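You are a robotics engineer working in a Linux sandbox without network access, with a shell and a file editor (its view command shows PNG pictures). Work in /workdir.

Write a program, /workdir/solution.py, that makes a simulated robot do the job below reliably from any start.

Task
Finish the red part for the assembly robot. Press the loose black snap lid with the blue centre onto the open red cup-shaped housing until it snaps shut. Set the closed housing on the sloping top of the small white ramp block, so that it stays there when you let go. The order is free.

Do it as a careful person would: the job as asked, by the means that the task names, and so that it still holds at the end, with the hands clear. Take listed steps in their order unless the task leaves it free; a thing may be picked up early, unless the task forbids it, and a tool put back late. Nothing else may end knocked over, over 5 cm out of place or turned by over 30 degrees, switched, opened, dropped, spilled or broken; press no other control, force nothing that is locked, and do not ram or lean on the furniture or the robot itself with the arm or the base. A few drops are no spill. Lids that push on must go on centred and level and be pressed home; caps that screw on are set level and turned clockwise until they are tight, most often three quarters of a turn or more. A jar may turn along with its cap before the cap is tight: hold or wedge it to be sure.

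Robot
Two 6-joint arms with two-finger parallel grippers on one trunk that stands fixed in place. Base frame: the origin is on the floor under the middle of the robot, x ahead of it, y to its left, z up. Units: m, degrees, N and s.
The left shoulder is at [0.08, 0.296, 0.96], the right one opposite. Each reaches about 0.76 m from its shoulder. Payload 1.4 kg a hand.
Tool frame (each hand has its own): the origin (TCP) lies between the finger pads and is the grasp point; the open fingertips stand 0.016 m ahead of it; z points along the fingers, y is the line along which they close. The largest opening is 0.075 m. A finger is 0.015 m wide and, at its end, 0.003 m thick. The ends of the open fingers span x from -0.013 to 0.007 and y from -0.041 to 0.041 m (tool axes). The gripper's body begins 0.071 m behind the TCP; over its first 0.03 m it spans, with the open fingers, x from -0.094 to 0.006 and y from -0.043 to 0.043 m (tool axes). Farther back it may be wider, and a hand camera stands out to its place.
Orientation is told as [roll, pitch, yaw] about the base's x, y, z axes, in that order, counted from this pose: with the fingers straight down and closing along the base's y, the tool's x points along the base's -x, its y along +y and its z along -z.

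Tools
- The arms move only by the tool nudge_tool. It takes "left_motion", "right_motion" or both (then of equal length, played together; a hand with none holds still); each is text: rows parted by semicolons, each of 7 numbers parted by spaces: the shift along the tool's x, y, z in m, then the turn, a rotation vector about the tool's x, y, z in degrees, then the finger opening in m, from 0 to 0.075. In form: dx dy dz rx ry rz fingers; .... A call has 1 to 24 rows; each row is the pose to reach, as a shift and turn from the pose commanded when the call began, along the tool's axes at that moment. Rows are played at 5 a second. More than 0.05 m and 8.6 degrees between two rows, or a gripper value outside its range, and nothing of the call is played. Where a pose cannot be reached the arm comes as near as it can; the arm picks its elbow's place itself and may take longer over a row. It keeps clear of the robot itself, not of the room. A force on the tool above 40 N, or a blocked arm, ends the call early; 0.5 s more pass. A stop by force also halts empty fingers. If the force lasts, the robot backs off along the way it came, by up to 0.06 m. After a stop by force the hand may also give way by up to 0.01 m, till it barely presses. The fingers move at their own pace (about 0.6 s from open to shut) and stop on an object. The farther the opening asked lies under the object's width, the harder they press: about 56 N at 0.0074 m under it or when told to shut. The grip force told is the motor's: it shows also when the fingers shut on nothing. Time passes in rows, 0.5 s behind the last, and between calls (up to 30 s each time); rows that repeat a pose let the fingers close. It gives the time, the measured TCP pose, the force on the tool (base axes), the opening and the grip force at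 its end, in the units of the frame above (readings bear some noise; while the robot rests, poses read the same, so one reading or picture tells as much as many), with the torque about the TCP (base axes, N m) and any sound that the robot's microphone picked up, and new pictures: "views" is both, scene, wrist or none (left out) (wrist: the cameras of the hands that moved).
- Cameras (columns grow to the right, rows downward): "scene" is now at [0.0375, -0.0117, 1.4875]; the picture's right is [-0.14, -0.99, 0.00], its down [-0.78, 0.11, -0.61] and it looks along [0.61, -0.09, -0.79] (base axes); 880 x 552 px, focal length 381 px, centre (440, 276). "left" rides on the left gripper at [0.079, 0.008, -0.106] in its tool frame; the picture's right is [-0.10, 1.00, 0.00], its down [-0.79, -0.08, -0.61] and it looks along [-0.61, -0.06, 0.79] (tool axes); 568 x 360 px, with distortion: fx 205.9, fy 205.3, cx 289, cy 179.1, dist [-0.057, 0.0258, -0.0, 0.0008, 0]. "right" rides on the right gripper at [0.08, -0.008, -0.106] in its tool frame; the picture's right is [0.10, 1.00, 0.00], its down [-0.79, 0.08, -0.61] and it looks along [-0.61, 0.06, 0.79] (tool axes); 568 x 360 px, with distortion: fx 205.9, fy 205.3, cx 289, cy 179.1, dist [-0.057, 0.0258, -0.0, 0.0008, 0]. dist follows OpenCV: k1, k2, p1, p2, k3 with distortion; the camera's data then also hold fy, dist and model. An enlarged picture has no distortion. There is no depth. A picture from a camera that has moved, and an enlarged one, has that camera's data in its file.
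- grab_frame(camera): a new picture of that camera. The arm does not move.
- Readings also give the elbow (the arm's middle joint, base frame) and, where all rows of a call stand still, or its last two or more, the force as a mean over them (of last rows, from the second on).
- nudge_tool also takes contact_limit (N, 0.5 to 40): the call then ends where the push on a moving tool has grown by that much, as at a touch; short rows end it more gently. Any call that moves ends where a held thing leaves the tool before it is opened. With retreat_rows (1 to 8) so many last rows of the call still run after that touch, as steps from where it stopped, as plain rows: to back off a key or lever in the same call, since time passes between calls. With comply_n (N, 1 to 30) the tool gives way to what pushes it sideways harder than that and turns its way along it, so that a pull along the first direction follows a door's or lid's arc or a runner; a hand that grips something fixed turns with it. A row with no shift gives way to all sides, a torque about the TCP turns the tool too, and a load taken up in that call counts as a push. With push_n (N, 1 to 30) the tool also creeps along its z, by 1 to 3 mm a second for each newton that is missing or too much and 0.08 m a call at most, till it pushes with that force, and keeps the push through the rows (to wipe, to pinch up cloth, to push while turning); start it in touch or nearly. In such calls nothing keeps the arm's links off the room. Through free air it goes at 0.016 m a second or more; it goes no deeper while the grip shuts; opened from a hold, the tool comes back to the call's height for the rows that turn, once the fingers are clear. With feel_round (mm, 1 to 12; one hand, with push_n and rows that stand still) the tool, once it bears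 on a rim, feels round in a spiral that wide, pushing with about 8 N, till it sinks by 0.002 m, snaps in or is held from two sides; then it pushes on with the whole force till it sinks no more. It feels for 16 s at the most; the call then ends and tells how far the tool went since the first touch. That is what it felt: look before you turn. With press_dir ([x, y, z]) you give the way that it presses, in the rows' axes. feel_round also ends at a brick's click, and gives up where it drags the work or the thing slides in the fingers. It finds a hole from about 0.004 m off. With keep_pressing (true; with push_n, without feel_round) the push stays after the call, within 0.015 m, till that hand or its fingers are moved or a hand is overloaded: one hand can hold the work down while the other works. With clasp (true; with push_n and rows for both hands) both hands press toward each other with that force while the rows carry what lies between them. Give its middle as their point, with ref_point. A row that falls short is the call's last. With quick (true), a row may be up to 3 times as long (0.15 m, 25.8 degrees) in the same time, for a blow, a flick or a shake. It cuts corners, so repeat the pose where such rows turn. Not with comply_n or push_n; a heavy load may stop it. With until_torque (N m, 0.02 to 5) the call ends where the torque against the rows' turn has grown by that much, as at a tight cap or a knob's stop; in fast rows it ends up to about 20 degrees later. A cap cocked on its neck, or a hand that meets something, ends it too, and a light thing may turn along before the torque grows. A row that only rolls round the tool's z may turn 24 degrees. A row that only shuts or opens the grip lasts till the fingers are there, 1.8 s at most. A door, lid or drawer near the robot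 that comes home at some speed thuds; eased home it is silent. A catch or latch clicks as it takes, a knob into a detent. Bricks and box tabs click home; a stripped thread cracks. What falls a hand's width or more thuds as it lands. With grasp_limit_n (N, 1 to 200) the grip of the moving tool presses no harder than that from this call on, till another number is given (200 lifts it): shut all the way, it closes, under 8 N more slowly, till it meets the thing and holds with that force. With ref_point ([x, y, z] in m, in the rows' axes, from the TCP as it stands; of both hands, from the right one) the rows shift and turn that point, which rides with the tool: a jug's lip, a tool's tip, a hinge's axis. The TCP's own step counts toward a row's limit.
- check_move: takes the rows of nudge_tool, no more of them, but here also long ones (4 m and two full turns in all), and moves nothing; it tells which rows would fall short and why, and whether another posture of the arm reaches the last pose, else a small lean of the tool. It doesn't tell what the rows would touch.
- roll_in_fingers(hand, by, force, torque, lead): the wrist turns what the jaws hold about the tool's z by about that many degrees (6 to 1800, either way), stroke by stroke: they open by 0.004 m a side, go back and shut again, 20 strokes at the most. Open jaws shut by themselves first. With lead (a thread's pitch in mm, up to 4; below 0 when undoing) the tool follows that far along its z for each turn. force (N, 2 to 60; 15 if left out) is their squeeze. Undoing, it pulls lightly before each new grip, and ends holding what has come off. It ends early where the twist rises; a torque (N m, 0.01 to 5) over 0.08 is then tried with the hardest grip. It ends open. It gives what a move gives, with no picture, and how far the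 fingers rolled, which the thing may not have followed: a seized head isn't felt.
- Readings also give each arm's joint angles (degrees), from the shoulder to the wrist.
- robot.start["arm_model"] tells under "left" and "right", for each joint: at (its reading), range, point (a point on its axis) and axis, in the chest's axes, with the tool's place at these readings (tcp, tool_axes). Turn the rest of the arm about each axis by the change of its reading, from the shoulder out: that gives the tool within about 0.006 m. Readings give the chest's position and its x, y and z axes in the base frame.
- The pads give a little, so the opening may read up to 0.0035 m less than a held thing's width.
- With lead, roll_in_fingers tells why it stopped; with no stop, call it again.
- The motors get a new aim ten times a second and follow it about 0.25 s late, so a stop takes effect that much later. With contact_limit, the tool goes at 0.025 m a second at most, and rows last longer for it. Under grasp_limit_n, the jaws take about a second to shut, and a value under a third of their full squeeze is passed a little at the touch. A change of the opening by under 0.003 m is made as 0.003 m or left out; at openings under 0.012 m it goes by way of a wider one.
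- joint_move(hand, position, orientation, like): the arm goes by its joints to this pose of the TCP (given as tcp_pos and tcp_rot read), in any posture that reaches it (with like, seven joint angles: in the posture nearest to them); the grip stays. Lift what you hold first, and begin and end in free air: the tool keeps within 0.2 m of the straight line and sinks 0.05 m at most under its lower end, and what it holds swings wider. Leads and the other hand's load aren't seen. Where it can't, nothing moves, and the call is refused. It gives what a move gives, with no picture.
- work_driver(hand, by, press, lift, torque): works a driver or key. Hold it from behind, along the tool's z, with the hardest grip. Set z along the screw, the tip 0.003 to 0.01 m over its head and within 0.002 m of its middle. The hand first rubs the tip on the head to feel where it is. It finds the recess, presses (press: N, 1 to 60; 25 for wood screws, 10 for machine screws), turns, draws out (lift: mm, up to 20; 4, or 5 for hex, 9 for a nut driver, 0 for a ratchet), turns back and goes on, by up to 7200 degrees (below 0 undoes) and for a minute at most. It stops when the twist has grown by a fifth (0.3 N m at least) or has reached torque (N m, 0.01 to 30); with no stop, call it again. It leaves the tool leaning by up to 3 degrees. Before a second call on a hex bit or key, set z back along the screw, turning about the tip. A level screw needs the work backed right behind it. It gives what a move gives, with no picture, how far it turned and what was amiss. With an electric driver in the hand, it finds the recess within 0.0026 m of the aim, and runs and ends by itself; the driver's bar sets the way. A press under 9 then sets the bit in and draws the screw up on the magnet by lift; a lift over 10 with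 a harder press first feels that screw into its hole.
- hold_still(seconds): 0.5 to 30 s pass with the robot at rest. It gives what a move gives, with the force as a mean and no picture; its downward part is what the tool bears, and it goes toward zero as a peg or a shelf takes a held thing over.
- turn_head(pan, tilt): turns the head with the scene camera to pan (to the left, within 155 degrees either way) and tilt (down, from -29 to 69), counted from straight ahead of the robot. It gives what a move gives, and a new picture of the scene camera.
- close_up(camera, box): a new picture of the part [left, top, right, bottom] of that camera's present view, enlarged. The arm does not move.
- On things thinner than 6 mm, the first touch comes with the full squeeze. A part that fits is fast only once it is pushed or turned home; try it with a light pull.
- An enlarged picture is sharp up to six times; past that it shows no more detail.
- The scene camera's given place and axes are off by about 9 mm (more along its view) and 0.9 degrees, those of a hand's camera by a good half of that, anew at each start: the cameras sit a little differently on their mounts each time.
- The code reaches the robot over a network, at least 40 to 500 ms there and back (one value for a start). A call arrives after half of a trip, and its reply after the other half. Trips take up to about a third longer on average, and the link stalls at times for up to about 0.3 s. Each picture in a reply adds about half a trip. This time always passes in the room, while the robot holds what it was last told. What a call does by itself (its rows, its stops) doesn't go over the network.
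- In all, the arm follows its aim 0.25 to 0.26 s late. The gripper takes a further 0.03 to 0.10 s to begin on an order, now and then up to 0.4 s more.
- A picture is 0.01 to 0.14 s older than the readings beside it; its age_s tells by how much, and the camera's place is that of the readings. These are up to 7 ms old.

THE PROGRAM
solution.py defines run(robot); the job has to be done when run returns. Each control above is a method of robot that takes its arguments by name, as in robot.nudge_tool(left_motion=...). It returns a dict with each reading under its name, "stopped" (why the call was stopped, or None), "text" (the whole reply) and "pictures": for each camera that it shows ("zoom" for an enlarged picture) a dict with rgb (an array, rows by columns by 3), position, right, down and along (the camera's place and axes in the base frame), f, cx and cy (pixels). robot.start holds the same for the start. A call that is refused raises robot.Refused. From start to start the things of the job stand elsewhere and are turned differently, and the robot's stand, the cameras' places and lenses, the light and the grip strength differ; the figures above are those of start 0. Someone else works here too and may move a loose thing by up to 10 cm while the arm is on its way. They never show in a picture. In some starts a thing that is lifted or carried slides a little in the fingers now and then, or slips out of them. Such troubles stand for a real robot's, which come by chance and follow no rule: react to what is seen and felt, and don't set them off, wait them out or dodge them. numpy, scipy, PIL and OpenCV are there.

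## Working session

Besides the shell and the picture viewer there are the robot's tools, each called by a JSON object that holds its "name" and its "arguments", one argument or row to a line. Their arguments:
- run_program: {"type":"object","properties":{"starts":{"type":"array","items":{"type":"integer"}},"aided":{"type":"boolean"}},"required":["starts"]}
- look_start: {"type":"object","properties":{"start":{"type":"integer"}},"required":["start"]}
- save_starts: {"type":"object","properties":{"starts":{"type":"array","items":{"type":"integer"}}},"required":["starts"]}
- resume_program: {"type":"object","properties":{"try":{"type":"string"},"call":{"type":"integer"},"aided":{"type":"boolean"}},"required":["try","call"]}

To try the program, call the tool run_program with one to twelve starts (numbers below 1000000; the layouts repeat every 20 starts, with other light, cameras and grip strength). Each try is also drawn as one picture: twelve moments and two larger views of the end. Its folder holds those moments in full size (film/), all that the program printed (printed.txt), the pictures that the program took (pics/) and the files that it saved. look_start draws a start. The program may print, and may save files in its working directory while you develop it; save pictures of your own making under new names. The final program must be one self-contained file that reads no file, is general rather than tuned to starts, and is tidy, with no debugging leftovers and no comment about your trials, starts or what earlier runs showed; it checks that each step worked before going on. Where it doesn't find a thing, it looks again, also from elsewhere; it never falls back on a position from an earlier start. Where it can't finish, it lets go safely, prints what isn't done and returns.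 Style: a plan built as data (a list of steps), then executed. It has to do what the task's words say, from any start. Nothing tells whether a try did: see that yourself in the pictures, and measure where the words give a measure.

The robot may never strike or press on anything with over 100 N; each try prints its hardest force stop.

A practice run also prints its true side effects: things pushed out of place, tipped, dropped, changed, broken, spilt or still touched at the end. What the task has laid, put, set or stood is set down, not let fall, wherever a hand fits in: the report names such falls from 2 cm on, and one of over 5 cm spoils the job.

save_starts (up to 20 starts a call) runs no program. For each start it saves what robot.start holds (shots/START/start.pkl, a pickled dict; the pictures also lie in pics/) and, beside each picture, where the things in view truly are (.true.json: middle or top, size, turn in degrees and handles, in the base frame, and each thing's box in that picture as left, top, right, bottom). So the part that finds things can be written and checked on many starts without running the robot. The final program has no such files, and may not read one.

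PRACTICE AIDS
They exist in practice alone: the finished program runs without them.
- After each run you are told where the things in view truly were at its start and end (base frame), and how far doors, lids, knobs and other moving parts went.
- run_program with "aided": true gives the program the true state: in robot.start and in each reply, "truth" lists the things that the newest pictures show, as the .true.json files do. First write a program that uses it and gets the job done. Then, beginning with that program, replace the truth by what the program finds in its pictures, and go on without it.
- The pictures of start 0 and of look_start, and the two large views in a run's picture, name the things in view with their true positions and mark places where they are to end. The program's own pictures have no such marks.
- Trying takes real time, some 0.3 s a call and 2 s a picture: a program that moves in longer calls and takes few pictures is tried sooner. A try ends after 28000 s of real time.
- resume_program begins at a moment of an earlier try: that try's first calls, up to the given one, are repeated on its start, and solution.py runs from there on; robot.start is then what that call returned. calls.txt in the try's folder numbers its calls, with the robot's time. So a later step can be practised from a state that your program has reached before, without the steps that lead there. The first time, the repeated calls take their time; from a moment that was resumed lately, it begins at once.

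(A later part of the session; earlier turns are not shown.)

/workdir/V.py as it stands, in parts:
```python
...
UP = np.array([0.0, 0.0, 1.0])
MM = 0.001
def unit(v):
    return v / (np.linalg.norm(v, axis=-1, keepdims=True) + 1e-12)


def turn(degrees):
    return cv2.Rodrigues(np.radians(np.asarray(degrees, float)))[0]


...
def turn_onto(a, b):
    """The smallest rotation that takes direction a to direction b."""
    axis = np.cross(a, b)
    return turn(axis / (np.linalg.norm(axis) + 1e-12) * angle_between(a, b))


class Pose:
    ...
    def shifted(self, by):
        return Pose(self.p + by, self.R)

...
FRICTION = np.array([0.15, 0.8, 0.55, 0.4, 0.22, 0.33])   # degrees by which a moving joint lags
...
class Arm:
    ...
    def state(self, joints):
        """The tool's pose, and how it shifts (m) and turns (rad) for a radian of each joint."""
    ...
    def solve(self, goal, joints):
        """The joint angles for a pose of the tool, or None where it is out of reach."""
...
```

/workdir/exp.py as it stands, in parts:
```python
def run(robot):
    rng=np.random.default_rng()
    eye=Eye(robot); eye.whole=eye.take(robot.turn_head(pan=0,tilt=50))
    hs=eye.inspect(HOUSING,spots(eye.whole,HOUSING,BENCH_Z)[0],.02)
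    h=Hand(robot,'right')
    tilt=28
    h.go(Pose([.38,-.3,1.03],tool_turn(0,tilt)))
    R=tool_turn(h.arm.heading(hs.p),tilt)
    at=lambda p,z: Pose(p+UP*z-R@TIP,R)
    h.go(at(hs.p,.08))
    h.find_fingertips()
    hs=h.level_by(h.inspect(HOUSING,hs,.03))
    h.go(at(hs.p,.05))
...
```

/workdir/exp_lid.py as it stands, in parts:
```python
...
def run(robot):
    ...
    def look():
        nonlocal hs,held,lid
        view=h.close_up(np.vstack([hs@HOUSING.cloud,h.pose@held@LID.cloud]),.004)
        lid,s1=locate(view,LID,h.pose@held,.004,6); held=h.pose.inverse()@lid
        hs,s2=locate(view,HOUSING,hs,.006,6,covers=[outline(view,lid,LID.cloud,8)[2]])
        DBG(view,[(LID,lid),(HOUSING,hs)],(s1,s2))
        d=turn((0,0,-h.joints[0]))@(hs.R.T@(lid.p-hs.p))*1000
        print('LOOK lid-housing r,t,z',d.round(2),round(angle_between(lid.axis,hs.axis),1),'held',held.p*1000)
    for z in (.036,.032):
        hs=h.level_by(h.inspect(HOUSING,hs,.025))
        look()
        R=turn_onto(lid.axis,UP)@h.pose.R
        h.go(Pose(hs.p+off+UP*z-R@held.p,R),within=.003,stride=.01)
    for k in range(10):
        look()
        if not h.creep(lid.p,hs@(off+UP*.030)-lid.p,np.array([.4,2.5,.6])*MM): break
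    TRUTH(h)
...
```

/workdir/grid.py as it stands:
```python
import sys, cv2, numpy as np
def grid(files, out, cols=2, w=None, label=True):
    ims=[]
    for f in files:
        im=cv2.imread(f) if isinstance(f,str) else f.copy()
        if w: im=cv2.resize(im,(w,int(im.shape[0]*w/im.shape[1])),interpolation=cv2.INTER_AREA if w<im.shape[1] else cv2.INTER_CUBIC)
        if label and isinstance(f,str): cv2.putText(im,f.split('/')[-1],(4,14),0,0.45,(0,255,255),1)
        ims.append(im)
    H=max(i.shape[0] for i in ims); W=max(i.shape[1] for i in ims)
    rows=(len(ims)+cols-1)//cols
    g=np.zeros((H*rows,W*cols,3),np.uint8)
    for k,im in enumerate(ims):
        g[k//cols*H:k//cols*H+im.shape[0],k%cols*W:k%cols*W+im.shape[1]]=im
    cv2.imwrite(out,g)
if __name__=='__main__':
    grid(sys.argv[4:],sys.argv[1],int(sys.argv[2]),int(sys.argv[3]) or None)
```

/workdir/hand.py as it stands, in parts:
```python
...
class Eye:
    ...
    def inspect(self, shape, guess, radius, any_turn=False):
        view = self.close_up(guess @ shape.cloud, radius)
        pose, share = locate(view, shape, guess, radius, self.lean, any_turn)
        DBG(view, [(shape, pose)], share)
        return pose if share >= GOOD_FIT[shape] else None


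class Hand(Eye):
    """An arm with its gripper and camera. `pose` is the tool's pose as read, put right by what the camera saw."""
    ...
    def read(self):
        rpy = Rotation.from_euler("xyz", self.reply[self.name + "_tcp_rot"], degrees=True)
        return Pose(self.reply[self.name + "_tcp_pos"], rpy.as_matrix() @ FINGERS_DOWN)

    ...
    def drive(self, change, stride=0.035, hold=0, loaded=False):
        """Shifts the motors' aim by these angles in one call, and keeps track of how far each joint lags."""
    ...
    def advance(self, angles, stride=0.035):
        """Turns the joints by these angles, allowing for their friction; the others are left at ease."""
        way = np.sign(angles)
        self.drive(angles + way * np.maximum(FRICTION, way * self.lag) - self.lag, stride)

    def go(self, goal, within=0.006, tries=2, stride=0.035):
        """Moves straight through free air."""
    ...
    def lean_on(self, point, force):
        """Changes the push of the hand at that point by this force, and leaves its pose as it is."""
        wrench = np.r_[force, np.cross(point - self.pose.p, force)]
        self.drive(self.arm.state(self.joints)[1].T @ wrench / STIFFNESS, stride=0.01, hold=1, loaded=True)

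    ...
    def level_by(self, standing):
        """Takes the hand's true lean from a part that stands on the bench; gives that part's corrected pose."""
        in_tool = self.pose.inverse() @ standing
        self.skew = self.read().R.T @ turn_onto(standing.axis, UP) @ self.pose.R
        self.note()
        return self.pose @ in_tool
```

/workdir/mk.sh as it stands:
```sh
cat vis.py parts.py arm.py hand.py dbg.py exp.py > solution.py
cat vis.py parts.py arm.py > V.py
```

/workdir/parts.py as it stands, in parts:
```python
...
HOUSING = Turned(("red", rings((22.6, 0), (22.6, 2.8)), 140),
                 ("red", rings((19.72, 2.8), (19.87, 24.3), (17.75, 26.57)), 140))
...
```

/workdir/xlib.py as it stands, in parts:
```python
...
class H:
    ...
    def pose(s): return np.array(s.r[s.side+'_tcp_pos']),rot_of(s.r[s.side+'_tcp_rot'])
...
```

{"name": "run_program", "arguments": {
  "starts": [24,44]
}}

```text
start 24: the program crashed; ended at 4 s after 3 calls; force stops 0; side effects: none; picture: runs/012_start24/film.png
truly, at the start (base frame, m): flanged housing middle [0.476, -0.007, 0.932], turned -179.0 degrees; steep ramp block middle [0.489, 0.139, 0.938], turned -36.0 degrees; card box middle [0.645, 0.338, 0.95], turned 21.0 degrees; bench scale tare button middle [0.594, -0.624, 0.939], slid to -0.0 (shut 0.0, open 0.002); snap lid middle [0.5, -0.174, 0.925], turned 0.0 degrees
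truly, at the end (base frame, m): flanged housing middle [0.476, -0.007, 0.932], turned -179.0 degrees; steep ramp block middle [0.489, 0.139, 0.938], turned -36.0 degrees; snap lid middle [0.5, -0.174, 0.925], turned 0.0 degrees; workpiece middle [0.665, -0.344, 0.936], turned 120.0 degrees; blue kit tray middle [0.665, -0.369, 0.926], turned 0.0 degrees; workpiece middle [0.715, -0.344, 0.936], turned -160.0 degrees; card box middle [0.645, 0.338, 0.95], turned 21.0 degrees; workpiece middle [0.715, -0.394, 0.936], turned 160.0 degrees; bench scale tare button middle [0.594, -0.624, 0.939], slid to -0.0 (shut 0.0, open 0.002); bench scale middle [0.68, -0.569, 0.929], turned -90.0 degrees
truly, parts that move: bench scale tare button slides from 0 (shut) to 2 (open) mm: -0 at the start, -0 to -0 on the way, -0 at the end
   pic 1  [0.483  0.0023 0.9269] lean [0.4 0.4] 0.92
   r t3.8 at [ 381.5 -297.2 1031.1] q [ 0.3 -5.1 99.7 56.9 89.6  0.2] lag [-0.13 -0.71  0.62  0.01  0.23  0.13] F [4.0, -0.7, 3.8] w 0.075 0.0 
      miss r,t,z [1.5 2.8 1.1]
Traceback (most recent call last):
  File "solution.py", line 631, in run
    h.go(at(hs.p,.08))
    ~~~~^^^^^^^^^^^^^^
  File "solution.py", line 531, in go
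    raise Trouble(f"the {self.name} hand cannot reach its goal")
<run_path>.Trouble: the right hand cannot reach its goal

start 44: the program ran to its end; ended at 131 s after 127 calls; force stops 0; side effects: none; picture: runs/012_start44/film.png
truly, at the start (base frame, m): flanged housing middle [0.476, -0.007, 0.932], turned -179.0 degrees; steep ramp block middle [0.489, 0.139, 0.938], turned -36.0 degrees; card box middle [0.645, 0.338, 0.95], turned 21.0 degrees; bench scale tare button middle [0.594, -0.624, 0.939], slid to -0.0 (shut 0.0, open 0.002); snap lid middle [0.5, -0.174, 0.925], turned 0.0 degrees
truly, at the end (base frame, m): flanged housing middle [0.476, -0.007, 0.932], turned -179.0 degrees; steep ramp block middle [0.489, 0.139, 0.938], turned -36.0 degrees; snap lid middle [0.5, -0.174, 0.925], turned 0.0 degrees; card box middle [0.645, 0.338, 0.95], turned 21.0 degrees; workpiece middle [0.665, -0.344, 0.936], turned 120.0 degrees; blue kit tray middle [0.665, -0.369, 0.926], turned 0.0 degrees; workpiece middle [0.715, -0.344, 0.936], turned -160.0 degrees
truly, parts that move: bench scale tare button slides from 0 (shut) to 2 (open) mm: -0 at the start, -0 to -0 on the way, -0 at the end
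7
   pic 39  [ 0.482  -0.0098  0.916 ] lean [-0.   0.4] 0.97
   pic 40  [ 0.4817 -0.0097  0.9163] lean [0.  0.5] 0.96
   pic 41  [ 0.4818 -0.0097  0.9161] lean [0.  0.4] 0.98
   pic 42  [ 0.4818 -0.0095  0.9161] lean [0.  0.5] 0.96
   pic 43  [ 0.4817 -0.01    0.9161] lean [0.1 0.5] 0.97
   pic 44  [ 0.4819 -0.0099  0.9162] lean [0.1 0.5] 0.98
   pic 45  [ 0.4821 -0.0098  0.9159] lean [0.  0.4] 0.96
   pic 46  [ 0.4818 -0.0097  0.9162] lean [0.1 0.4] 0.96
VAR D
[[-3.71  4.94 52.96 -0.24  0.9  -0.1  -0.07]
 [-4.13  5.18 51.91 -0.31  0.9  -0.4   0.15]
 [-4.52  4.44 52.62 -0.24  1.   -0.2  -0.14]
 [-3.07  5.23 49.77 -0.22  0.6  -0.3   0.19]
 [-2.59  5.35 51.27 -0.35  0.1   0.9  -0.54]
 [-4.07  6.08 53.12 -0.41  1.2  -0.4   0.16]
 [-5.07  4.67 51.11 -0.29  0.8  -0.2  -0.27]
 [-4.14  4.4  51.6  -0.21  0.6   0.2  -0.38]
 [-3.22  4.53 55.05 -0.25  1.1   0.2  -0.14]
 [-4.08  4.24 51.23 -0.18  0.7   0.1  -0.23]
 [-3.46  4.45 53.71 -0.19  0.9   0.2  -0.16]]
STD D [0.7  0.55 1.44 0.07 0.3  0.38 0.23]
   r t106.8 at [480.4 -11.4 981.4] q [34.4 43.5 45.1 65.6 88.8 -3.2] lag [-0.15  0.32  0.39 -0.6   0.   -0.24] F [-2.0, 0.1, -0.1] w 0.075 0.1 
      miss r,t,z [-0.3 -0.5 -1.4]
   r t107.7 at [480.9  -9.9 980.2] q [34.5 43.4 45.7 64.9 88.9 -3.2] lag [-0.1  0.1 -0.6  0.7 -0.1  0. ] F [0.7, 1.3, -0.2] w 0.075 0.0 
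   pic 47  [ 0.4821 -0.0103  0.9159] lean [-0.   0.5] 0.99
   pic 48  [ 0.4821 -0.0099  0.9164] lean [0.1 0.5] 0.99
   pic 49  [ 0.4818 -0.0098  0.9161] lean [0.  0.5] 0.99
   pic 50  [ 0.4821 -0.0102  0.9161] lean [0.  0.5] 0.99
   pic 51  [ 0.4816 -0.0098  0.9165] lean [0.  0.5] 0.99
   pic 52  [ 0.4815 -0.0099  0.9157] lean [-0.   0.5] 0.99
   pic 53  [ 0.4821 -0.0101  0.916 ] lean [-0.1  0.5] 0.99
   pic 54  [ 0.4817 -0.0101  0.9162] lean [0.1 0.5] 0.98
   pic 55  [ 0.4815 -0.01    0.9161] lean [-0.1  0.5] 0.99
   pic 56  [ 0.4822 -0.0101  0.9159] lean [0.  0.5] 0.99
   pic 57  [ 0.4814 -0.0102  0.916 ] lean [0.1 0.5] 0.98
VAR E
[[ 1.38  2.46 56.39 -0.24  0.6   0.78 -0.47]
 [ 0.84  1.94 57.43 -0.17  0.9   0.68 -0.4 ]
 [ 0.09  1.49 55.75 -0.11  1.3  -0.32  0.13]
 [ 0.97  2.21 53.98 -0.14  0.4   0.68 -0.43]
 [ 0.88  2.01 53.69 -0.19  0.3   0.98 -0.64]
 [ 0.43  2.79 55.   -0.34  0.5   0.78 -0.56]
 [ 1.29  2.93 57.15 -0.26  0.9   0.38 -0.11]
 [ 1.09  1.34 56.08 -0.05  1.1  -0.02  0.16]
 [ 0.29  1.62 54.77 -0.2   1.2  -0.52  0.26]
 [ 0.32  3.61 54.4  -0.32  0.5   0.68 -0.48]
 [-0.03  0.81 54.91 -0.05  1.6  -1.12  0.79]]
STD E [0.43 0.8  1.2  0.1  0.41 0.65 0.43]
```

```bash
cd /workdir && grep STD runs/012_start44/printed.txt; grep -A12 "VAR C" runs/012_start44/printed.txt;  grep -A12 "VAR A" runs/012_start44/printed.txt
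```

```text
STD A [1.05 0.56 2.22 0.07 0.08 0.52 0.45]
STD B [0.94 0.46 1.9  0.06 0.06 0.41 0.26]
STD C [0.74 0.87 1.2  0.11 0.09 0.31 0.25]
STD D [0.7  0.55 1.44 0.07 0.3  0.38 0.23]
STD E [0.43 0.8  1.2  0.1  0.41 0.65 0.43]
VAR C
[[ 1.83 -1.31 51.   -0.02  0.   -1.02  0.58]
 [ 2.45 -1.05 53.22 -0.07 -0.1  -0.33  0.3 ]
 [ 2.33 -2.83 51.25  0.15  0.1  -1.12  0.77]
 [ 2.97 -1.3  52.95 -0.01  0.1  -1.02  0.77]
 [ 2.87 -2.91 50.82  0.05 -0.1  -0.93  0.64]
 [ 4.25 -3.24 50.53  0.08 -0.1  -0.93  1.06]
 [ 3.45 -2.13 52.85 -0.07  0.1  -0.93  0.79]
 [ 1.71 -3.23 51.22  0.13  0.   -1.02  0.52]
 [ 3.41 -1.65 53.92  0.   -0.1  -0.23  0.32]
 [ 3.23 -2.1  53.23 -0.1  -0.1  -0.62  0.54]
 [ 4.05 -0.73 50.79 -0.21  0.   -1.12  1.06]]
STD C [0.74 0.87 1.2  0.11 0.09 0.31 0.25]
VAR A
[[ 0.32  4.52 48.12 -0.21  0.   -0.4   0.16]
 [-0.73  5.49 50.97 -0.28 -0.1   0.2  -0.55]
 [-1.08  5.37 49.93 -0.32 -0.1   0.   -0.48]
 [-0.76  5.5  48.97 -0.31 -0.1   0.   -0.3 ]
 [-0.82  5.03 50.98 -0.28 -0.2   0.3  -0.66]
 [-2.52  5.29 45.45 -0.32 -0.1  -0.9  -0.14]
 [ 0.62  4.09 47.11 -0.27  0.   -0.5   0.29]
 [ 0.78  5.14 48.09 -0.32  0.   -0.7   0.47]
 [-1.45  4.8  45.3  -0.23  0.   -1.1   0.34]
 [ 1.02  4.3  48.3  -0.12  0.1  -0.6   0.5 ]
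 [-0.08  3.91 52.17 -0.14 -0.1   0.5  -0.62]]
STD A [1.05 0.56 2.22 0.07 0.08 0.52 0.45]
```

```bash
cd /workdir
python3 - <<'E'
s=open('exp_lid.py').read()
a=s.index("    for z in (.036,.032):")
s=s[:a]+'''        return d*MM
    def toward(d): return turn((0,0,h.joints[0]))@d
    for z in (.036,):
        hs=h.level_by(h.inspect(HOUSING,hs,.025))
        look()
        R=turn_onto(lid.axis,UP)@h.pose.R
        h.go(Pose(hs.p+UP*z-R@held.p,R),within=.003,stride=.01)
    for trial in range(5):
        a=rng.uniform(0,2*np.pi); off=np.array([np.cos(a),np.sin(a),0])*rng.uniform(0.001,.003); print('TRIAL',off*1000)
        look()
        R=turn_onto(lid.axis,hs.axis)@h.pose.R
        h.go(Pose(hs@(off+UP*.031)-R@held.p,R),within=.002,stride=.01)
        d=look()
        for k in range(4):
            z=h.pose.p[2]
            h.advance(np.array([0,np.degrees(max(d[2]-.022,.003)/.49),0,0,0,0]),stride=.004)
            d=look()
            if d[2]<.026: break
        h.lean_on(lid.p,-UP*3); print('CONTACT'); d=look()
        for k in range(4):
            if d[2]<.024: break
            rates=h.arm.state(h.joints)[1]
            want=-toward(d*[1,1,0]); want+=unit(want)*.001
            dq=np.degrees(np.linalg.solve(rates,np.r_[want,0,0,0,want[1]*0]))
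            dq=np.zeros(6); dq[[0,3]]=np.degrees(np.linalg.solve(rates[:2][:,[0,3]],want[:2])); dq+=np.sign(dq)*FRICTION*(np.abs(dq)>.08)*(k==0)
            h.drive(dq,stride=.002,loaded=True); print('SLIDE'); d=look()
        h.drive(-h.lag,loaded=True)
        h.go(h.pose.shifted(UP*.012))
'''
s=s.replace("    h=Hand(robot,'right')","    lid.p[2]=hs.p[2]=.92\n    h=Hand(robot,'right')").replace("tilt=28","tilt=30")
open('exp.py','w').write(s)
E
sh mk.sh
```

```text
(no output)
```

{"name": "run_program", "arguments": {
  "starts": [24,44]
}}

```text
start 24: the program crashed; ended at 25 s after 27 calls; force stops 0; side effects: housing red/cap is still touched; picture: runs/013_start24/film.png
truly, at the start (base frame, m): flanged housing middle [0.476, -0.007, 0.932], turned -179.0 degrees; steep ramp block middle [0.489, 0.139, 0.938], turned -36.0 degrees; card box middle [0.645, 0.338, 0.95], turned 21.0 degrees; bench scale tare button middle [0.594, -0.624, 0.939], slid to -0.0 (shut 0.0, open 0.002); snap lid middle [0.5, -0.174, 0.925], turned 0.0 degrees
truly, at the end (base frame, m): flanged housing middle [0.476, -0.007, 0.933], turned -179.0 degrees; steep ramp block middle [0.489, 0.139, 0.938], turned -36.0 degrees; snap lid middle [0.476, -0.006, 0.95], turned 19.0 degrees; card box middle [0.645, 0.338, 0.95], turned 21.0 degrees; workpiece middle [0.665, -0.344, 0.936], turned 120.0 degrees; blue kit tray middle [0.665, -0.369, 0.926], turned 0.0 degrees; workpiece middle [0.715, -0.344, 0.936], turned -160.0 degrees
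truly, parts that move: bench scale tare button slides from 0 (shut) to 2 (open) mm: -0 at the start, -0 to -0 on the way, -0 at the end; feed belt key slides from 0 (shut) to 3 (open) mm: -0 at the start, -0 to -0 on the way, -0 at the end; place key slides from 0 (shut) to 3 (open) mm: -0 at the start, -0 to -0 on the way, -0 at the end
] [ 0.4824 -0.0094  0.916 ] lean [-0.   0.2] [0.92 0.96]
LOOK lid-housing r,t,z [ 7.23 10.23 45.04] 3.1 held [ 7.1163  0.2461 17.9848]
   r t18.1 at [480.6 -11.7 972.2] q [34.3 41.8 50.5 61.5 89.4 -1.4] lag [-0.06  0.97 -0.87  0.51 -0.09 -0.2 ] F [-9.1, -5.3, -4.7] w 0.0384 53.6 
      miss r,t,z [-0.7 -0.4  1. ]
TRIAL [0.4435 1.6901 0.    ]
   pic 8  [ 0.4819 -0.0103  0.9531] lean [-0.1  0.3] [ 0.4817 -0.0101  0.9158] lean [0.2 0.3] [0.87 0.93]
LOOK lid-housing r,t,z [-0.02 -0.01 37.28] 0.2 held [ 7.1862  0.2229 17.8376]
   r t19.4 at [481.1 -11.3 961.8] q [34.4 41.6 53.2 59.2 89.3 -1.3] lag [-0.1   0.2  -0.42  0.19  0.1  -0.1 ] F [2.8, 1.6, 1.2] w 0.0384 54.0 
      miss r,t,z [-0.6 -1.1 -4.1]
   r t20.2 at [480.4 -10.1 967.4] q [34.5 41.7 51.8 60.3 89.4 -1. ] lag [-0.1  -0.1  -0.24  0.05 -0.1   0.27] F [-5.1, -3.8, -3.5] w 0.0384 54.3 
      miss r,t,z [-0.5  0.3  1.5]
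   pic 9  [ 0.4818 -0.0086  0.9482] lean [0.2 0.1] [ 0.4812 -0.0091  0.9163] lean [0.2 0.3] [0.84 0.95]
LOOK lid-housing r,t,z [ 0.72  0.34 31.96] 0.2 held [ 7.1473  0.2446 17.8883]
   r t22.3 at [480.2 -10.1 960. ] q [34.4 42.2 52.3 59.9 89.2 -1. ] lag [ 0.1   1.46 -0.5   0.4   0.2   0.  ] F [-6.7, -3.5, -0.6] w 0.0384 53.4 
   pic 10  [ 0.4803 -0.0098  0.9411] lean [ 2.  -0.9] [ 0.481  -0.0091  0.9155] lean [0.2 0.6] [0.67 0.94]
LOOK lid-housing r,t,z [-1.14  0.05 25.54] 2.4 held [ 8.356  -0.0811 16.9785]
   r t24.2 at [480.6  -9.9 959.6] q [34.5 42.7 51.6 60.4 89.3 -1. ] lag [ 0.    1.69  1.4  -0.22  0.13 -0.01] F [-5.2, -3.3, 1.9] w 0.0384 55.0 
CONTACT
   pic 11  [ 0.481  -0.0094  0.9405] lean [ 1.9 -1. ] [ 0.4813 -0.0091  0.9151] lean [-0.2  0.6] [0.67 0.95]
LOOK lid-housing r,t,z [-0.71  0.12 25.36] 2.6 held [ 8.0901 -0.0058 17.2997]
Traceback (most recent call last):
  File "solution.py", line 683, in run
    dq=np.degrees(np.linalg.solve(rates,np.r_[want,0,0,0,want[1]*0]))
                  ~~~~~~~~~~~~~~~^^^^^^^^^^^^^^^^^^^^^^^^^^^^^^^^^^^
ValueError: solve1: Input operand 1 has a mismatch in its core dimension 0, with gufunc signature (m,m),(m)->(m) (size 7 is different from 6)

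start 44: the program crashed; ended at 24 s after 27 calls; force stops 0; side effects: housing red/cap is still touched; picture: runs/013_start44/film.png
truly, at the start (base frame, m): flanged housing middle [0.476, -0.007, 0.932], turned -179.0 degrees; steep ramp block middle [0.489, 0.139, 0.938], turned -36.0 degrees; card box middle [0.645, 0.338, 0.95], turned 21.0 degrees; bench scale tare button middle [0.594, -0.624, 0.939], slid to -0.0 (shut 0.0, open 0.002); snap lid middle [0.5, -0.174, 0.925], turned 0.0 degrees
truly, at the end (base frame, m): flanged housing middle [0.477, -0.006, 0.933], turned -179.0 degrees; steep ramp block middle [0.489, 0.139, 0.938], turned -36.0 degrees; snap lid middle [0.48, -0.006, 0.95], turned 20.0 degrees; card box middle [0.645, 0.338, 0.95], turned 21.0 degrees; workpiece middle [0.665, -0.344, 0.936], turned 120.0 degrees; blue kit tray middle [0.665, -0.369, 0.926], turned 0.0 degrees; workpiece middle [0.715, -0.344, 0.936], turned -160.0 degrees
truly, parts that move: bench scale tare button slides from 0 (shut) to 2 (open) mm: -0 at the start, -0 to -0 on the way, -0 at the end; feed belt key slides from 0 (shut) to 3 (open) mm: -0 at the start, -0 to -0 on the way, -0 at the end; place key slides from 0 (shut) to 3 (open) mm: -0 at the start, -0 to -0 on the way, -0 at the end
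-2.1] [ 0.4822 -0.0073  0.9163] lean [-0.   0.2] [0.98 0.88]
LOOK lid-housing r,t,z [-12.17  29.14  47.19] 3.0 held [ 7.5615  0.1999 19.8031]
   r t18.2 at [480.1  -9.8 973.3] q [34.6 43.1 47.8 63.5 89.  -3.2] lag [-0.15  0.83 -0.61  0.3  -0.41 -0.19] F [-6.1, -4.2, -2.5] w 0.0384 54.2 
      miss r,t,z [-0.6 -0.6 -0.1]
TRIAL [1.7889 1.1976 0.    ]
   pic 8  [ 0.482  -0.0082  0.9523] lean [-0.3  0.2] [ 0.4817 -0.0097  0.9159] lean [0.1 0.1] [0.87 0.95]
LOOK lid-housing r,t,z [ 1.13  1.15 36.37] 0.4 held [ 7.5835  0.1985 19.7486]
   r t19.4 at [481.6 -12.1 965.9] q [34.1 42.3 50.8 61.1 88.5 -3.2] lag [ 0.11 -0.55 -0.18 -0.01 -0.14  0.  ] F [0.7, 0.4, -1.4] w 0.0384 53.8 
      miss r,t,z [-1.  -1.5 -2. ]
   r t20.2 at [481.8 -11.6 968.5] q [34.2 42.7 49.6 62.  88.6 -3.6] lag [ 0.25  0.71 -0.32  0.05 -0.1  -0.1 ] F [-11.2, -7.1, -4.4] w 0.0384 54.0 
      miss r,t,z [-0.5 -1.2  0.6]
   pic 9  [ 0.4836 -0.01    0.9475] lean [ 0.  -0.1] [ 0.4811 -0.0099  0.9153] lean [-0.   0.1] [0.94 0.96]
LOOK lid-housing r,t,z [ 1.99 -1.42 32.23] 0.3 held [ 7.6544  0.1888 19.6813]
   r t22.0 at [483.2 -11.3 961.9] q [34.2 43.5 49.5 61.7 88.6 -3.6] lag [0.  1.2 0.1 0.3 0.  0. ] F [-3.8, -2.2, 0.1] w 0.0384 54.1 
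   pic 10  [ 0.4848 -0.0099  0.9409] lean [-0.1  0.1] [ 0.4818 -0.0102  0.9156] lean [0.1 0.2] [0.92 0.97]
LOOK lid-housing r,t,z [ 2.6  -1.37 25.26] 0.2 held [ 7.7324  0.1839 19.6582]
   r t23.6 at [483.5 -10.3 961.5] q [34.3 43.8 49.1 61.9 88.6 -3.6] lag [-0.1   1.76  1.17  0.38  0.03  0.  ] F [-5.4, -3.7, 1.6] w 0.0384 54.0 
CONTACT
   pic 11  [ 0.4849 -0.0091  0.9407] lean [-0.3  0.4] [ 0.482  -0.0093  0.9152] lean [-0.4  0.5] [0.93 0.98]
LOOK lid-housing r,t,z [ 2.19 -1.44 25.52] 0.2 held [ 7.9191  0.1612 19.3254]
Traceback (most recent call last):
  File "solution.py", line 683, in run
    dq=np.degrees(np.linalg.solve(rates,np.r_[want,0,0,0,want[1]*0]))
                  ~~~~~~~~~~~~~~~^^^^^^^^^^^^^^^^^^^^^^^^^^^^^^^^^^^
ValueError: solve1: Input operand 1 has a mismatch in its core dimension 0, with gufunc signature (m,m),(m)->(m) (size 7 is different from 6)
```

```bash
cd /workdir && sed -i '/np.linalg.solve(rates,np.r_\[want/d' exp.py && sh mk.sh && python3 grid.py view/a.png 2 850 runs/013_start24/dbg_0{09,10}.jpg runs/013_start44/dbg_011.jpg runs/011_start24/dbg_030.jpg
```

```text
(no output)
```

View /workdir/view/a.png

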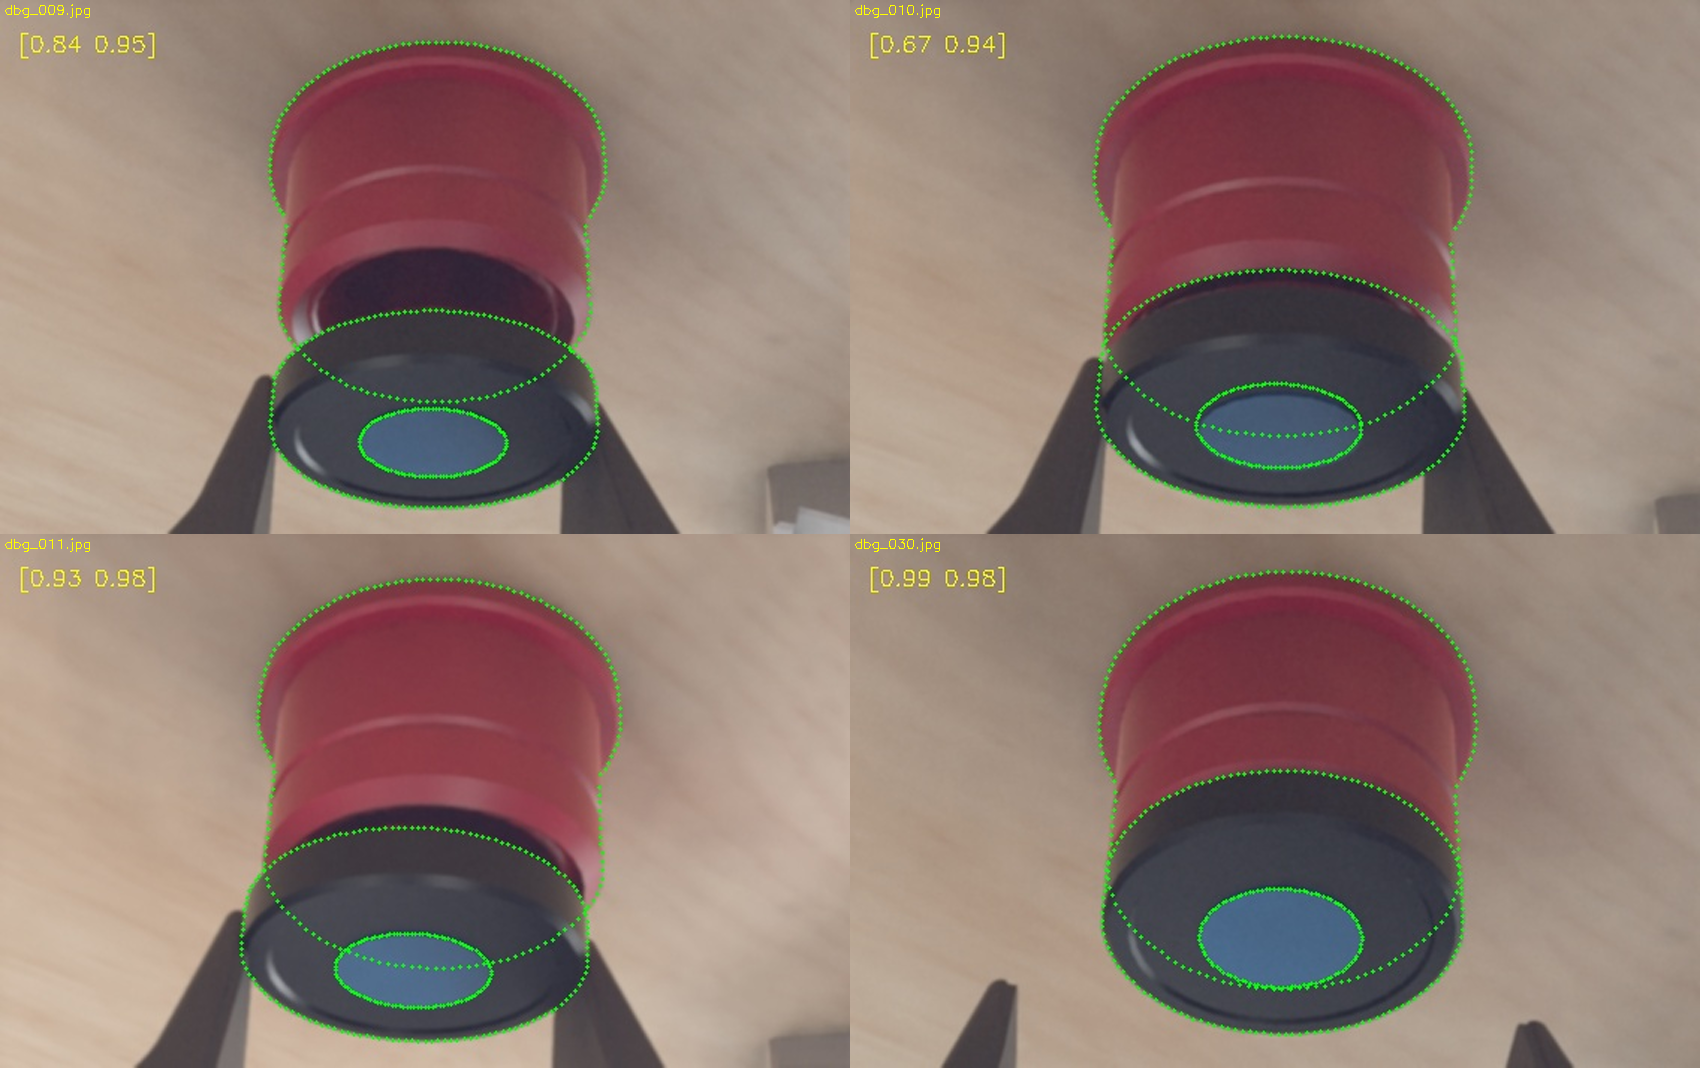

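{"name": "run_program", "arguments": {
  "starts": [24,44]
}}

```text
start 24: the program ran to its end; ended at 86 s after 99 calls; force stops 0; side effects: housing red/cap is still touched; picture: runs/014_start24/film.png
truly, at the start (base frame, m): flanged housing middle [0.476, -0.007, 0.932], turned -179.0 degrees; steep ramp block middle [0.489, 0.139, 0.938], turned -36.0 degrees; card box middle [0.645, 0.338, 0.95], turned 21.0 degrees; bench scale tare button middle [0.594, -0.624, 0.939], slid to -0.0 (shut 0.0, open 0.002); snap lid middle [0.5, -0.174, 0.925], turned 0.0 degrees
truly, at the end (base frame, m): flanged housing middle [0.496, 0.01, 0.932], turned 176.0 degrees; steep ramp block middle [0.489, 0.139, 0.938], turned -36.0 degrees; snap lid middle [0.493, 0.009, 0.959], turned 20.0 degrees; card box middle [0.645, 0.338, 0.95], turned 21.0 degrees; workpiece middle [0.665, -0.344, 0.936], turned 120.0 degrees; blue kit tray middle [0.665, -0.369, 0.926], turned 0.0 degrees; workpiece middle [0.715, -0.344, 0.936], turned -160.0 degrees
truly, parts that move: bench scale tare button slides from 0 (shut) to 2 (open) mm: -0 at the start, -0 to -0 on the way, -0 at the end; feed belt key slides from 0 (shut) to 3 (open) mm: -0 at the start, -0 to -0 on the way, -0 at the end; place key slides from 0 (shut) to 3 (open) mm: -0 at the start, -0 to -0 on the way, -0 at the end
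1.6  0.6  1.7]
   pic 36  [ 0.4851 -0.0017  0.9485] lean [0.5 0.1] [0.4888 0.0005 0.9163] lean [0.2 0.4] [0.82 0.96]
LOOK lid-housing r,t,z [-4.45  0.57 32.18] 0.4 held [ 7.3764  0.2397 17.8885]
   r t76.0 at [484.4  -2.2 960.1] q [35.  46.  45.6 63.3 89.3 -1.4] lag [-0.1   1.09  0.1   0.1  -0.1   0.1 ] F [-5.7, -5.0, -2.1] w 0.0384 53.9 
   pic 37  [ 0.4851 -0.0012  0.9411] lean [-0.4  1.2] [0.4887 0.0006 0.9158] lean [0.2 0.5] [0.83 0.96]
LOOK lid-housing r,t,z [-4.17  0.77 25.18] 0.9 held [ 7.5272  0.2207 17.5347]
   r t77.7 at [484.4  -2.4 959.6] q [34.9 46.  45.7 63.3 89.3 -1.4] lag [ 0.    2.02  0.67  0.37 -0.08  0.1 ] F [-2.5, -1.3, 5.4] w 0.0384 53.4 
CONTACT
   pic 38  [ 0.4851 -0.0014  0.9405] lean [-0.5  1.2] [0.4886 0.0004 0.9153] lean [-0.   0.6] [0.83 0.98]
LOOK lid-housing r,t,z [-4.18  0.77 25.2 ] 0.8 held [ 7.5108  0.2245 17.5588]
   r t79.5 at [489.5  -0.1 959.5] q [34.8 46.2 45.7 61.9 89.2 -1.4] lag [-0.15  1.82  0.67  0.12  0.02  0.1 ] F [-5.5, -3.1, 3.7] w 0.0384 54.1 
SLIDE
   pic 39  [0.4905 0.0011 0.9405] lean [0.2 0.3] [0.4935 0.0025 0.9152] lean [-0.1  0.5] [0.85 0.94]
LOOK lid-housing r,t,z [-3.53  0.72 25.19] 0.4 held [ 7.5279  0.2254 17.5435]
   r t81.2 at [493.    2.2 959.6] q [34.7 46.5 45.5 61.1 89.  -1.4] lag [-0.16  1.52  0.87 -0.18  0.22  0.1 ] F [1.7, 2.1, 7.2] w 0.0384 53.9 
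SLIDE
   pic 40  [0.4941 0.0036 0.9406] lean [ 0.8 -0.2] [0.4965 0.0045 0.9154] lean [-0.   0.5] [0.83 0.95]
LOOK lid-housing r,t,z [-2.63  0.72 25.17] 1.1 held [ 7.5242  0.2242 17.5555]
   r t82.7 at [494.8   2.9 959.9] q [34.7 46.3 45.8 60.4 89.1 -1.2] lag [-0.26  1.72  0.57 -0.36  0.12 -0.1 ] F [6.3, 4.9, 8.1] w 0.0384 53.8 
SLIDE
   pic 41  [0.4961 0.0044 0.9409] lean [ 1.1 -0.6] [0.4982 0.0051 0.9156] lean [-0.1  0.5] [0.83 0.95]
LOOK lid-housing r,t,z [-2.38  0.69 25.31] 1.6 held [ 7.5291  0.204  17.5104]
   r t84.1 at [498.2   4.9 959.5] q [34.6 46.4 46.  59.2 89.  -1.2] lag [-0.27  1.62  0.37  0.03  0.22 -0.1 ] F [0.4, 1.0, 5.5] w 0.0384 53.8 
SLIDE
   pic 42  [0.4997 0.0066 0.9406] lean [ 1.6 -1.3] [0.5016 0.0071 0.9149] lean [-0.1  0.4] [0.79 0.91]
LOOK lid-housing r,t,z [-2.02  0.7  25.63] 2.4 held [ 7.5524  0.2179 17.5107]
   r t85.5 at [497.8   6.  960.5] q [34.7 46.5 45.6 59.5 88.9 -1.2] lag [-0.1 -0.1  0.4 -0.3  0.1  0. ] F [-9.1, -5.7, -3.8] w 0.0384 53.7 
   r t86.3 at [496.7   6.2 968.8] q [34.8 47.4 42.  62.4 89.  -1.2] lag [-0.1   1.14 -1.97  1.28 -0.1   0.  ] F [-9.7, -8.2, -4.7] w 0.0384 54.1 
      miss r,t,z [-0.8  0.8 -3.7]

start 44: the program ran to its end; ended at 85 s after 103 calls; force stops 0; side effects: housing red/cap is still touched; picture: runs/014_start44/film.png
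truly, at the start (base frame, m): flanged housing middle [0.476, -0.007, 0.932], turned -179.0 degrees; steep ramp block middle [0.489, 0.139, 0.938], turned -36.0 degrees; card box middle [0.645, 0.338, 0.95], turned 21.0 degrees; bench scale tare button middle [0.594, -0.624, 0.939], slid to -0.0 (shut 0.0, open 0.002); snap lid middle [0.5, -0.174, 0.925], turned 0.0 degrees
truly, at the end (base frame, m): flanged housing middle [0.487, -0.002, 0.932], turned -172.0 degrees; steep ramp block middle [0.489, 0.139, 0.938], turned -36.0 degrees; snap lid middle [0.487, -0.001, 0.966], turned 20.0 degrees; card box middle [0.645, 0.338, 0.95], turned 21.0 degrees; workpiece middle [0.665, -0.344, 0.936], turned 120.0 degrees; blue kit tray middle [0.665, -0.369, 0.926], turned 0.0 degrees; workpiece middle [0.715, -0.344, 0.936], turned -160.0 degrees
truly, parts that move: bench scale tare button slides from 0 (shut) to 2 (open) mm: -0 at the start, -0 to -0 on the way, -0 at the end; feed belt key slides from 0 (shut) to 3 (open) mm: -0 at the start, -0 to -0 on the way, -0 at the end; place key slides from 0 (shut) to 3 (open) mm: -0 at the start, -0 to -0 on the way, -0 at the end
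93 -0.0043  0.9485] lean [ 0.2 -0.1] [ 0.4901 -0.0049  0.9169] lean [0.1 0.1] [0.97 0.97]
LOOK lid-housing r,t,z [-0.26  0.98 31.6 ] 0.2 held [ 8.4163  0.1369 18.0342]
   r t74.2 at [489.5  -5.  961.2] q [34.3 48.  41.7 65.7 88.5 -2.7] lag [ 0.    0.92  0.2   0.    0.   -0.1 ] F [-2.7, -3.4, -0.5] w 0.0383 54.5 
   pic 38  [ 0.4902 -0.004   0.9408] lean [ 4.  -1.5] [ 0.4901 -0.0051  0.9158] lean [0.  0.4] [0.61 0.96]
LOOK lid-housing r,t,z [ 0.5   0.93 24.97] 4.4 held [ 8.1664  0.2042 18.7147]
   r t76.0 at [489.6  -3.9 960.9] q [34.4 47.7 42.4 65.  88.6 -2.7] lag [-0.1   2.24  0.16  0.96 -0.06 -0.11] F [5.1, 2.9, 6.5] w 0.0383 53.8 
CONTACT
   pic 39  [ 0.4905 -0.0028  0.9405] lean [ 4.2 -1.7] [ 0.4902 -0.0042  0.9156] lean [-0.1  0.4] [0.61 0.95]
LOOK lid-housing r,t,z [ 0.94  1.01 24.82] 4.7 held [ 8.0272  0.2206 18.8631]
   r t77.8 at [490.9  -5.6 960.6] q [34.1 47.8 42.2 65.1 88.5 -2.8] lag [-0.14  2.14  0.36  1.66  0.04 -0.01] F [4.8, 4.0, 7.1] w 0.0383 53.2 
SLIDE
   pic 40  [ 0.4916 -0.0047  0.9403] lean [ 3.8 -1.5] [ 0.4913 -0.006   0.9155] lean [-0.2  0.5] [0.63 0.96]
LOOK lid-housing r,t,z [ 0.81  0.97 24.8 ] 4.5 held [ 8.1973  0.1874 18.6452]
   r t79.4 at [491.   -5.8 960.3] q [34.  47.8 42.2 65.1 88.4 -2.6] lag [-0.23  2.14  0.36  2.01  0.14 -0.21] F [-1.1, -0.3, 4.5] w 0.0383 54.4 
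SLIDE
   pic 41  [ 0.4917 -0.0047  0.9399] lean [ 4.  -1.5] [ 0.4914 -0.0061  0.9151] lean [-0.2  0.5] [0.64 0.95]
LOOK lid-housing r,t,z [ 0.81  1.   24.82] 4.6 held [ 8.129   0.2061 18.7171]
   r t81.0 at [491.2  -6.  960.5] q [33.9 48.4 41.1 65.9 88.2 -2.6] lag [-0.33  1.54  1.46  1.56  0.34 -0.21] F [-0.7, 0.3, 3.0] w 0.0383 54.0 
SLIDE
   pic 42  [ 0.4919 -0.0049  0.9401] lean [ 4.2 -1.6] [ 0.4915 -0.0063  0.9153] lean [-0.2  0.5] [0.63 0.95]
LOOK lid-housing r,t,z [ 0.93  0.98 24.81] 4.8 held [ 8.0286  0.2071 18.8363]
   r t82.7 at [491.3  -6.3 960.5] q [33.8 48.2 41.5 65.6 88.  -2.7] lag [-0.41  1.74  1.06  2.25  0.54 -0.11] F [-4.9, -2.1, 0.9] w 0.0383 53.4 
SLIDE
   pic 43  [ 0.4915 -0.0056  0.9402] lean [ 2.9 -1.1] [ 0.4916 -0.0065  0.9153] lean [-0.3  0.4] [0.72 0.95]
LOOK lid-housing r,t,z [ 0.18  0.75 24.96] 3.5 held [ 8.5892  0.0583 18.362 ]
   r t84.1 at [491.3  -5.9 962. ] q [33.8 48.3 41.  66.  87.7 -2.7] lag [ 0.  -0.1  0.5 -0.4  0.3  0. ] F [-5.3, -3.1, -5.3] w 0.0383 53.9 
   r t85.0 at [491.7  -5.6 977.2] q [33.8 49.4 35.7 69.5 87.8 -2.7] lag [ 0.    1.51 -1.41  1.24 -0.1   0.  ] F [2.2, 1.5, 0.4] w 0.0383 54.1 
      miss r,t,z [0.5 0.  3.2]
```

```bash
cd /workdir && for s in 24 44; do echo == $s; grep -E "TRIAL|CONTACT|SLIDE|LOOK" runs/014_start$s/printed.txt | sed 's/LOOK lid-housing r,t,z//; s/held.*//' | tr '\n' ' ' | sed 's/TRIAL/\nTRIAL/g' | tr -s ' '; echo; done
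```

```text
== 24
 [ 6.28 9.7 44.71] 2.6 
TRIAL [-1.1423 -0.5849 0. ] [ 0.34 -1.1 36.36] 0.2 [-2.21 -0.87 30.88] 0.8 [-0.47 -0.24 24.98] 2.0 CONTACT [-0.3 -0.23 24.69] 1.6 SLIDE [-0.39 -0.22 24.78] 1.8 SLIDE [ 0.41 0.01 23.2 ] 0.2 
TRIAL [-0.8057 -1.9251 0. ] [ 1.49 0.11 38.54] 0.1 [ 1.03 0.13 35.11] 1.0 [-0.45 -0.06 24.95] 2.4 CONTACT [-0.3 -0.05 24.76] 2.1 SLIDE [ 0.54 0.04 23.03] 0.4 
TRIAL [-1.0288 2.7919 0. ] [ 1.89 0.14 34.75] 0.3 [ 0.7 1.27 27.6 ] 0.7 [-1.44 0.79 25.32] 1.8 CONTACT [-1.41 0.77 25.38] 2.0 SLIDE [-1.23 0.7 25.34] 2.5 SLIDE [-0.99 0.8 25.23] 2.5 SLIDE [-0.51 0.82 25.04] 3.1 SLIDE [ 0.13 0.11 24.94] 3.7 
TRIAL [ 2.609 -0.7095 0. ] [-0.63 0.12 35.54] 1.0 [ 2.16 -1.29 30.37] 0.4 [ 2.86 -1.23 25.13] 0.5 CONTACT [ 2.74 -1.27 25.24] 0.8 SLIDE [ 2.78 -1.25 25.2 ] 0.7 SLIDE [ 2.76 -1.25 25.19] 0.7 SLIDE [ 2.68 -1.27 25.24] 1.0 SLIDE [ 2.24 -1.21 25.37] 0.5 
TRIAL [-2.5479 -0.8127 0. ] [ 0.57 -1.46 37.89] 0.9 [-4.45 0.57 32.18] 0.4 [-4.17 0.77 25.18] 0.9 CONTACT [-4.18 0.77 25.2 ] 0.8 SLIDE [-3.53 0.72 25.19] 0.4 SLIDE [-2.63 0.72 25.17] 1.1 SLIDE [-2.38 0.69 25.31] 1.6 SLIDE [-2.02 0.7 25.63] 2.4 
== 44
 [-13.98 28.44 45.97] 2.7 
TRIAL [-2.6178 0.8685 0. ] [ 2.37 -1.61 36.06] 0.5 [-1.08 -0.68 33.4 ] 0.3 [-0.49 -0.01 25.12] 1.9 CONTACT [-0.05 0.08 25.19] 0.0 SLIDE [-0.11 0.01 24.88] 2.1 SLIDE [ 0.01 0.06 25.21] 0.6 SLIDE [ 0.22 0.06 24.75] 2.8 SLIDE [ 0.1 0.03 24.77] 2.6 
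TRIAL [-1.2397 1.2173 0. ] [ 0.93 0.23 39.5 ] 0.4 [-0.61 -0.53 32.59] 0.5 [ 0.1 -0.05 23.3 ] 0.1 CONTACT [ 0.24 0.04 23.18] 0.2 
TRIAL [0.9372 0.9075 0. ] [ 1.06 0.03 35.29] 0.1 [ 2.28 0.1 32.08] 0.4 [ 1.9 0.12 25.5 ] 0.5 CONTACT [ 2.53 0.22 25.2 ] 1.5 SLIDE [ 2.48 0.23 25.27] 1.2 SLIDE [ 2.32 0.22 25.37] 1.1 SLIDE [ 2.41 0.21 25.25] 1.4 SLIDE [ 2.11 0.19 25.34] 1.0 
TRIAL [ 1.5557 -0.7554 0. ] [ 3.82 0.26 36.4 ] 0.4 [ 0.54 -0.88 34.05] 0.2 [ 0.4 -1.37 25.57] 0.1 CONTACT [ 0.2 -1.39 25.64] 0.2 SLIDE [ 0.31 -1.35 25.53] 0.2 SLIDE [ 0.22 -1.39 25.59] 0.2 SLIDE [ 0.07 -0.28 25.19] 3.2 SLIDE [ 1.7 0.01 24.65] 5.0 
TRIAL [ 1.1892 -0.3208 0. ] [ 0.5 -0.1 39.43] 0.3 [-0.26 0.98 31.6 ] 0.2 [ 0.5 0.93 24.97] 4.4 CONTACT [ 0.94 1.01 24.82] 4.7 SLIDE [ 0.81 0.97 24.8 ] 4.5 SLIDE [ 0.81 1. 24.82] 4.6 SLIDE [ 0.93 0.98 24.81] 4.8 SLIDE [ 0.18 0.75 24.96] 3.5 
```

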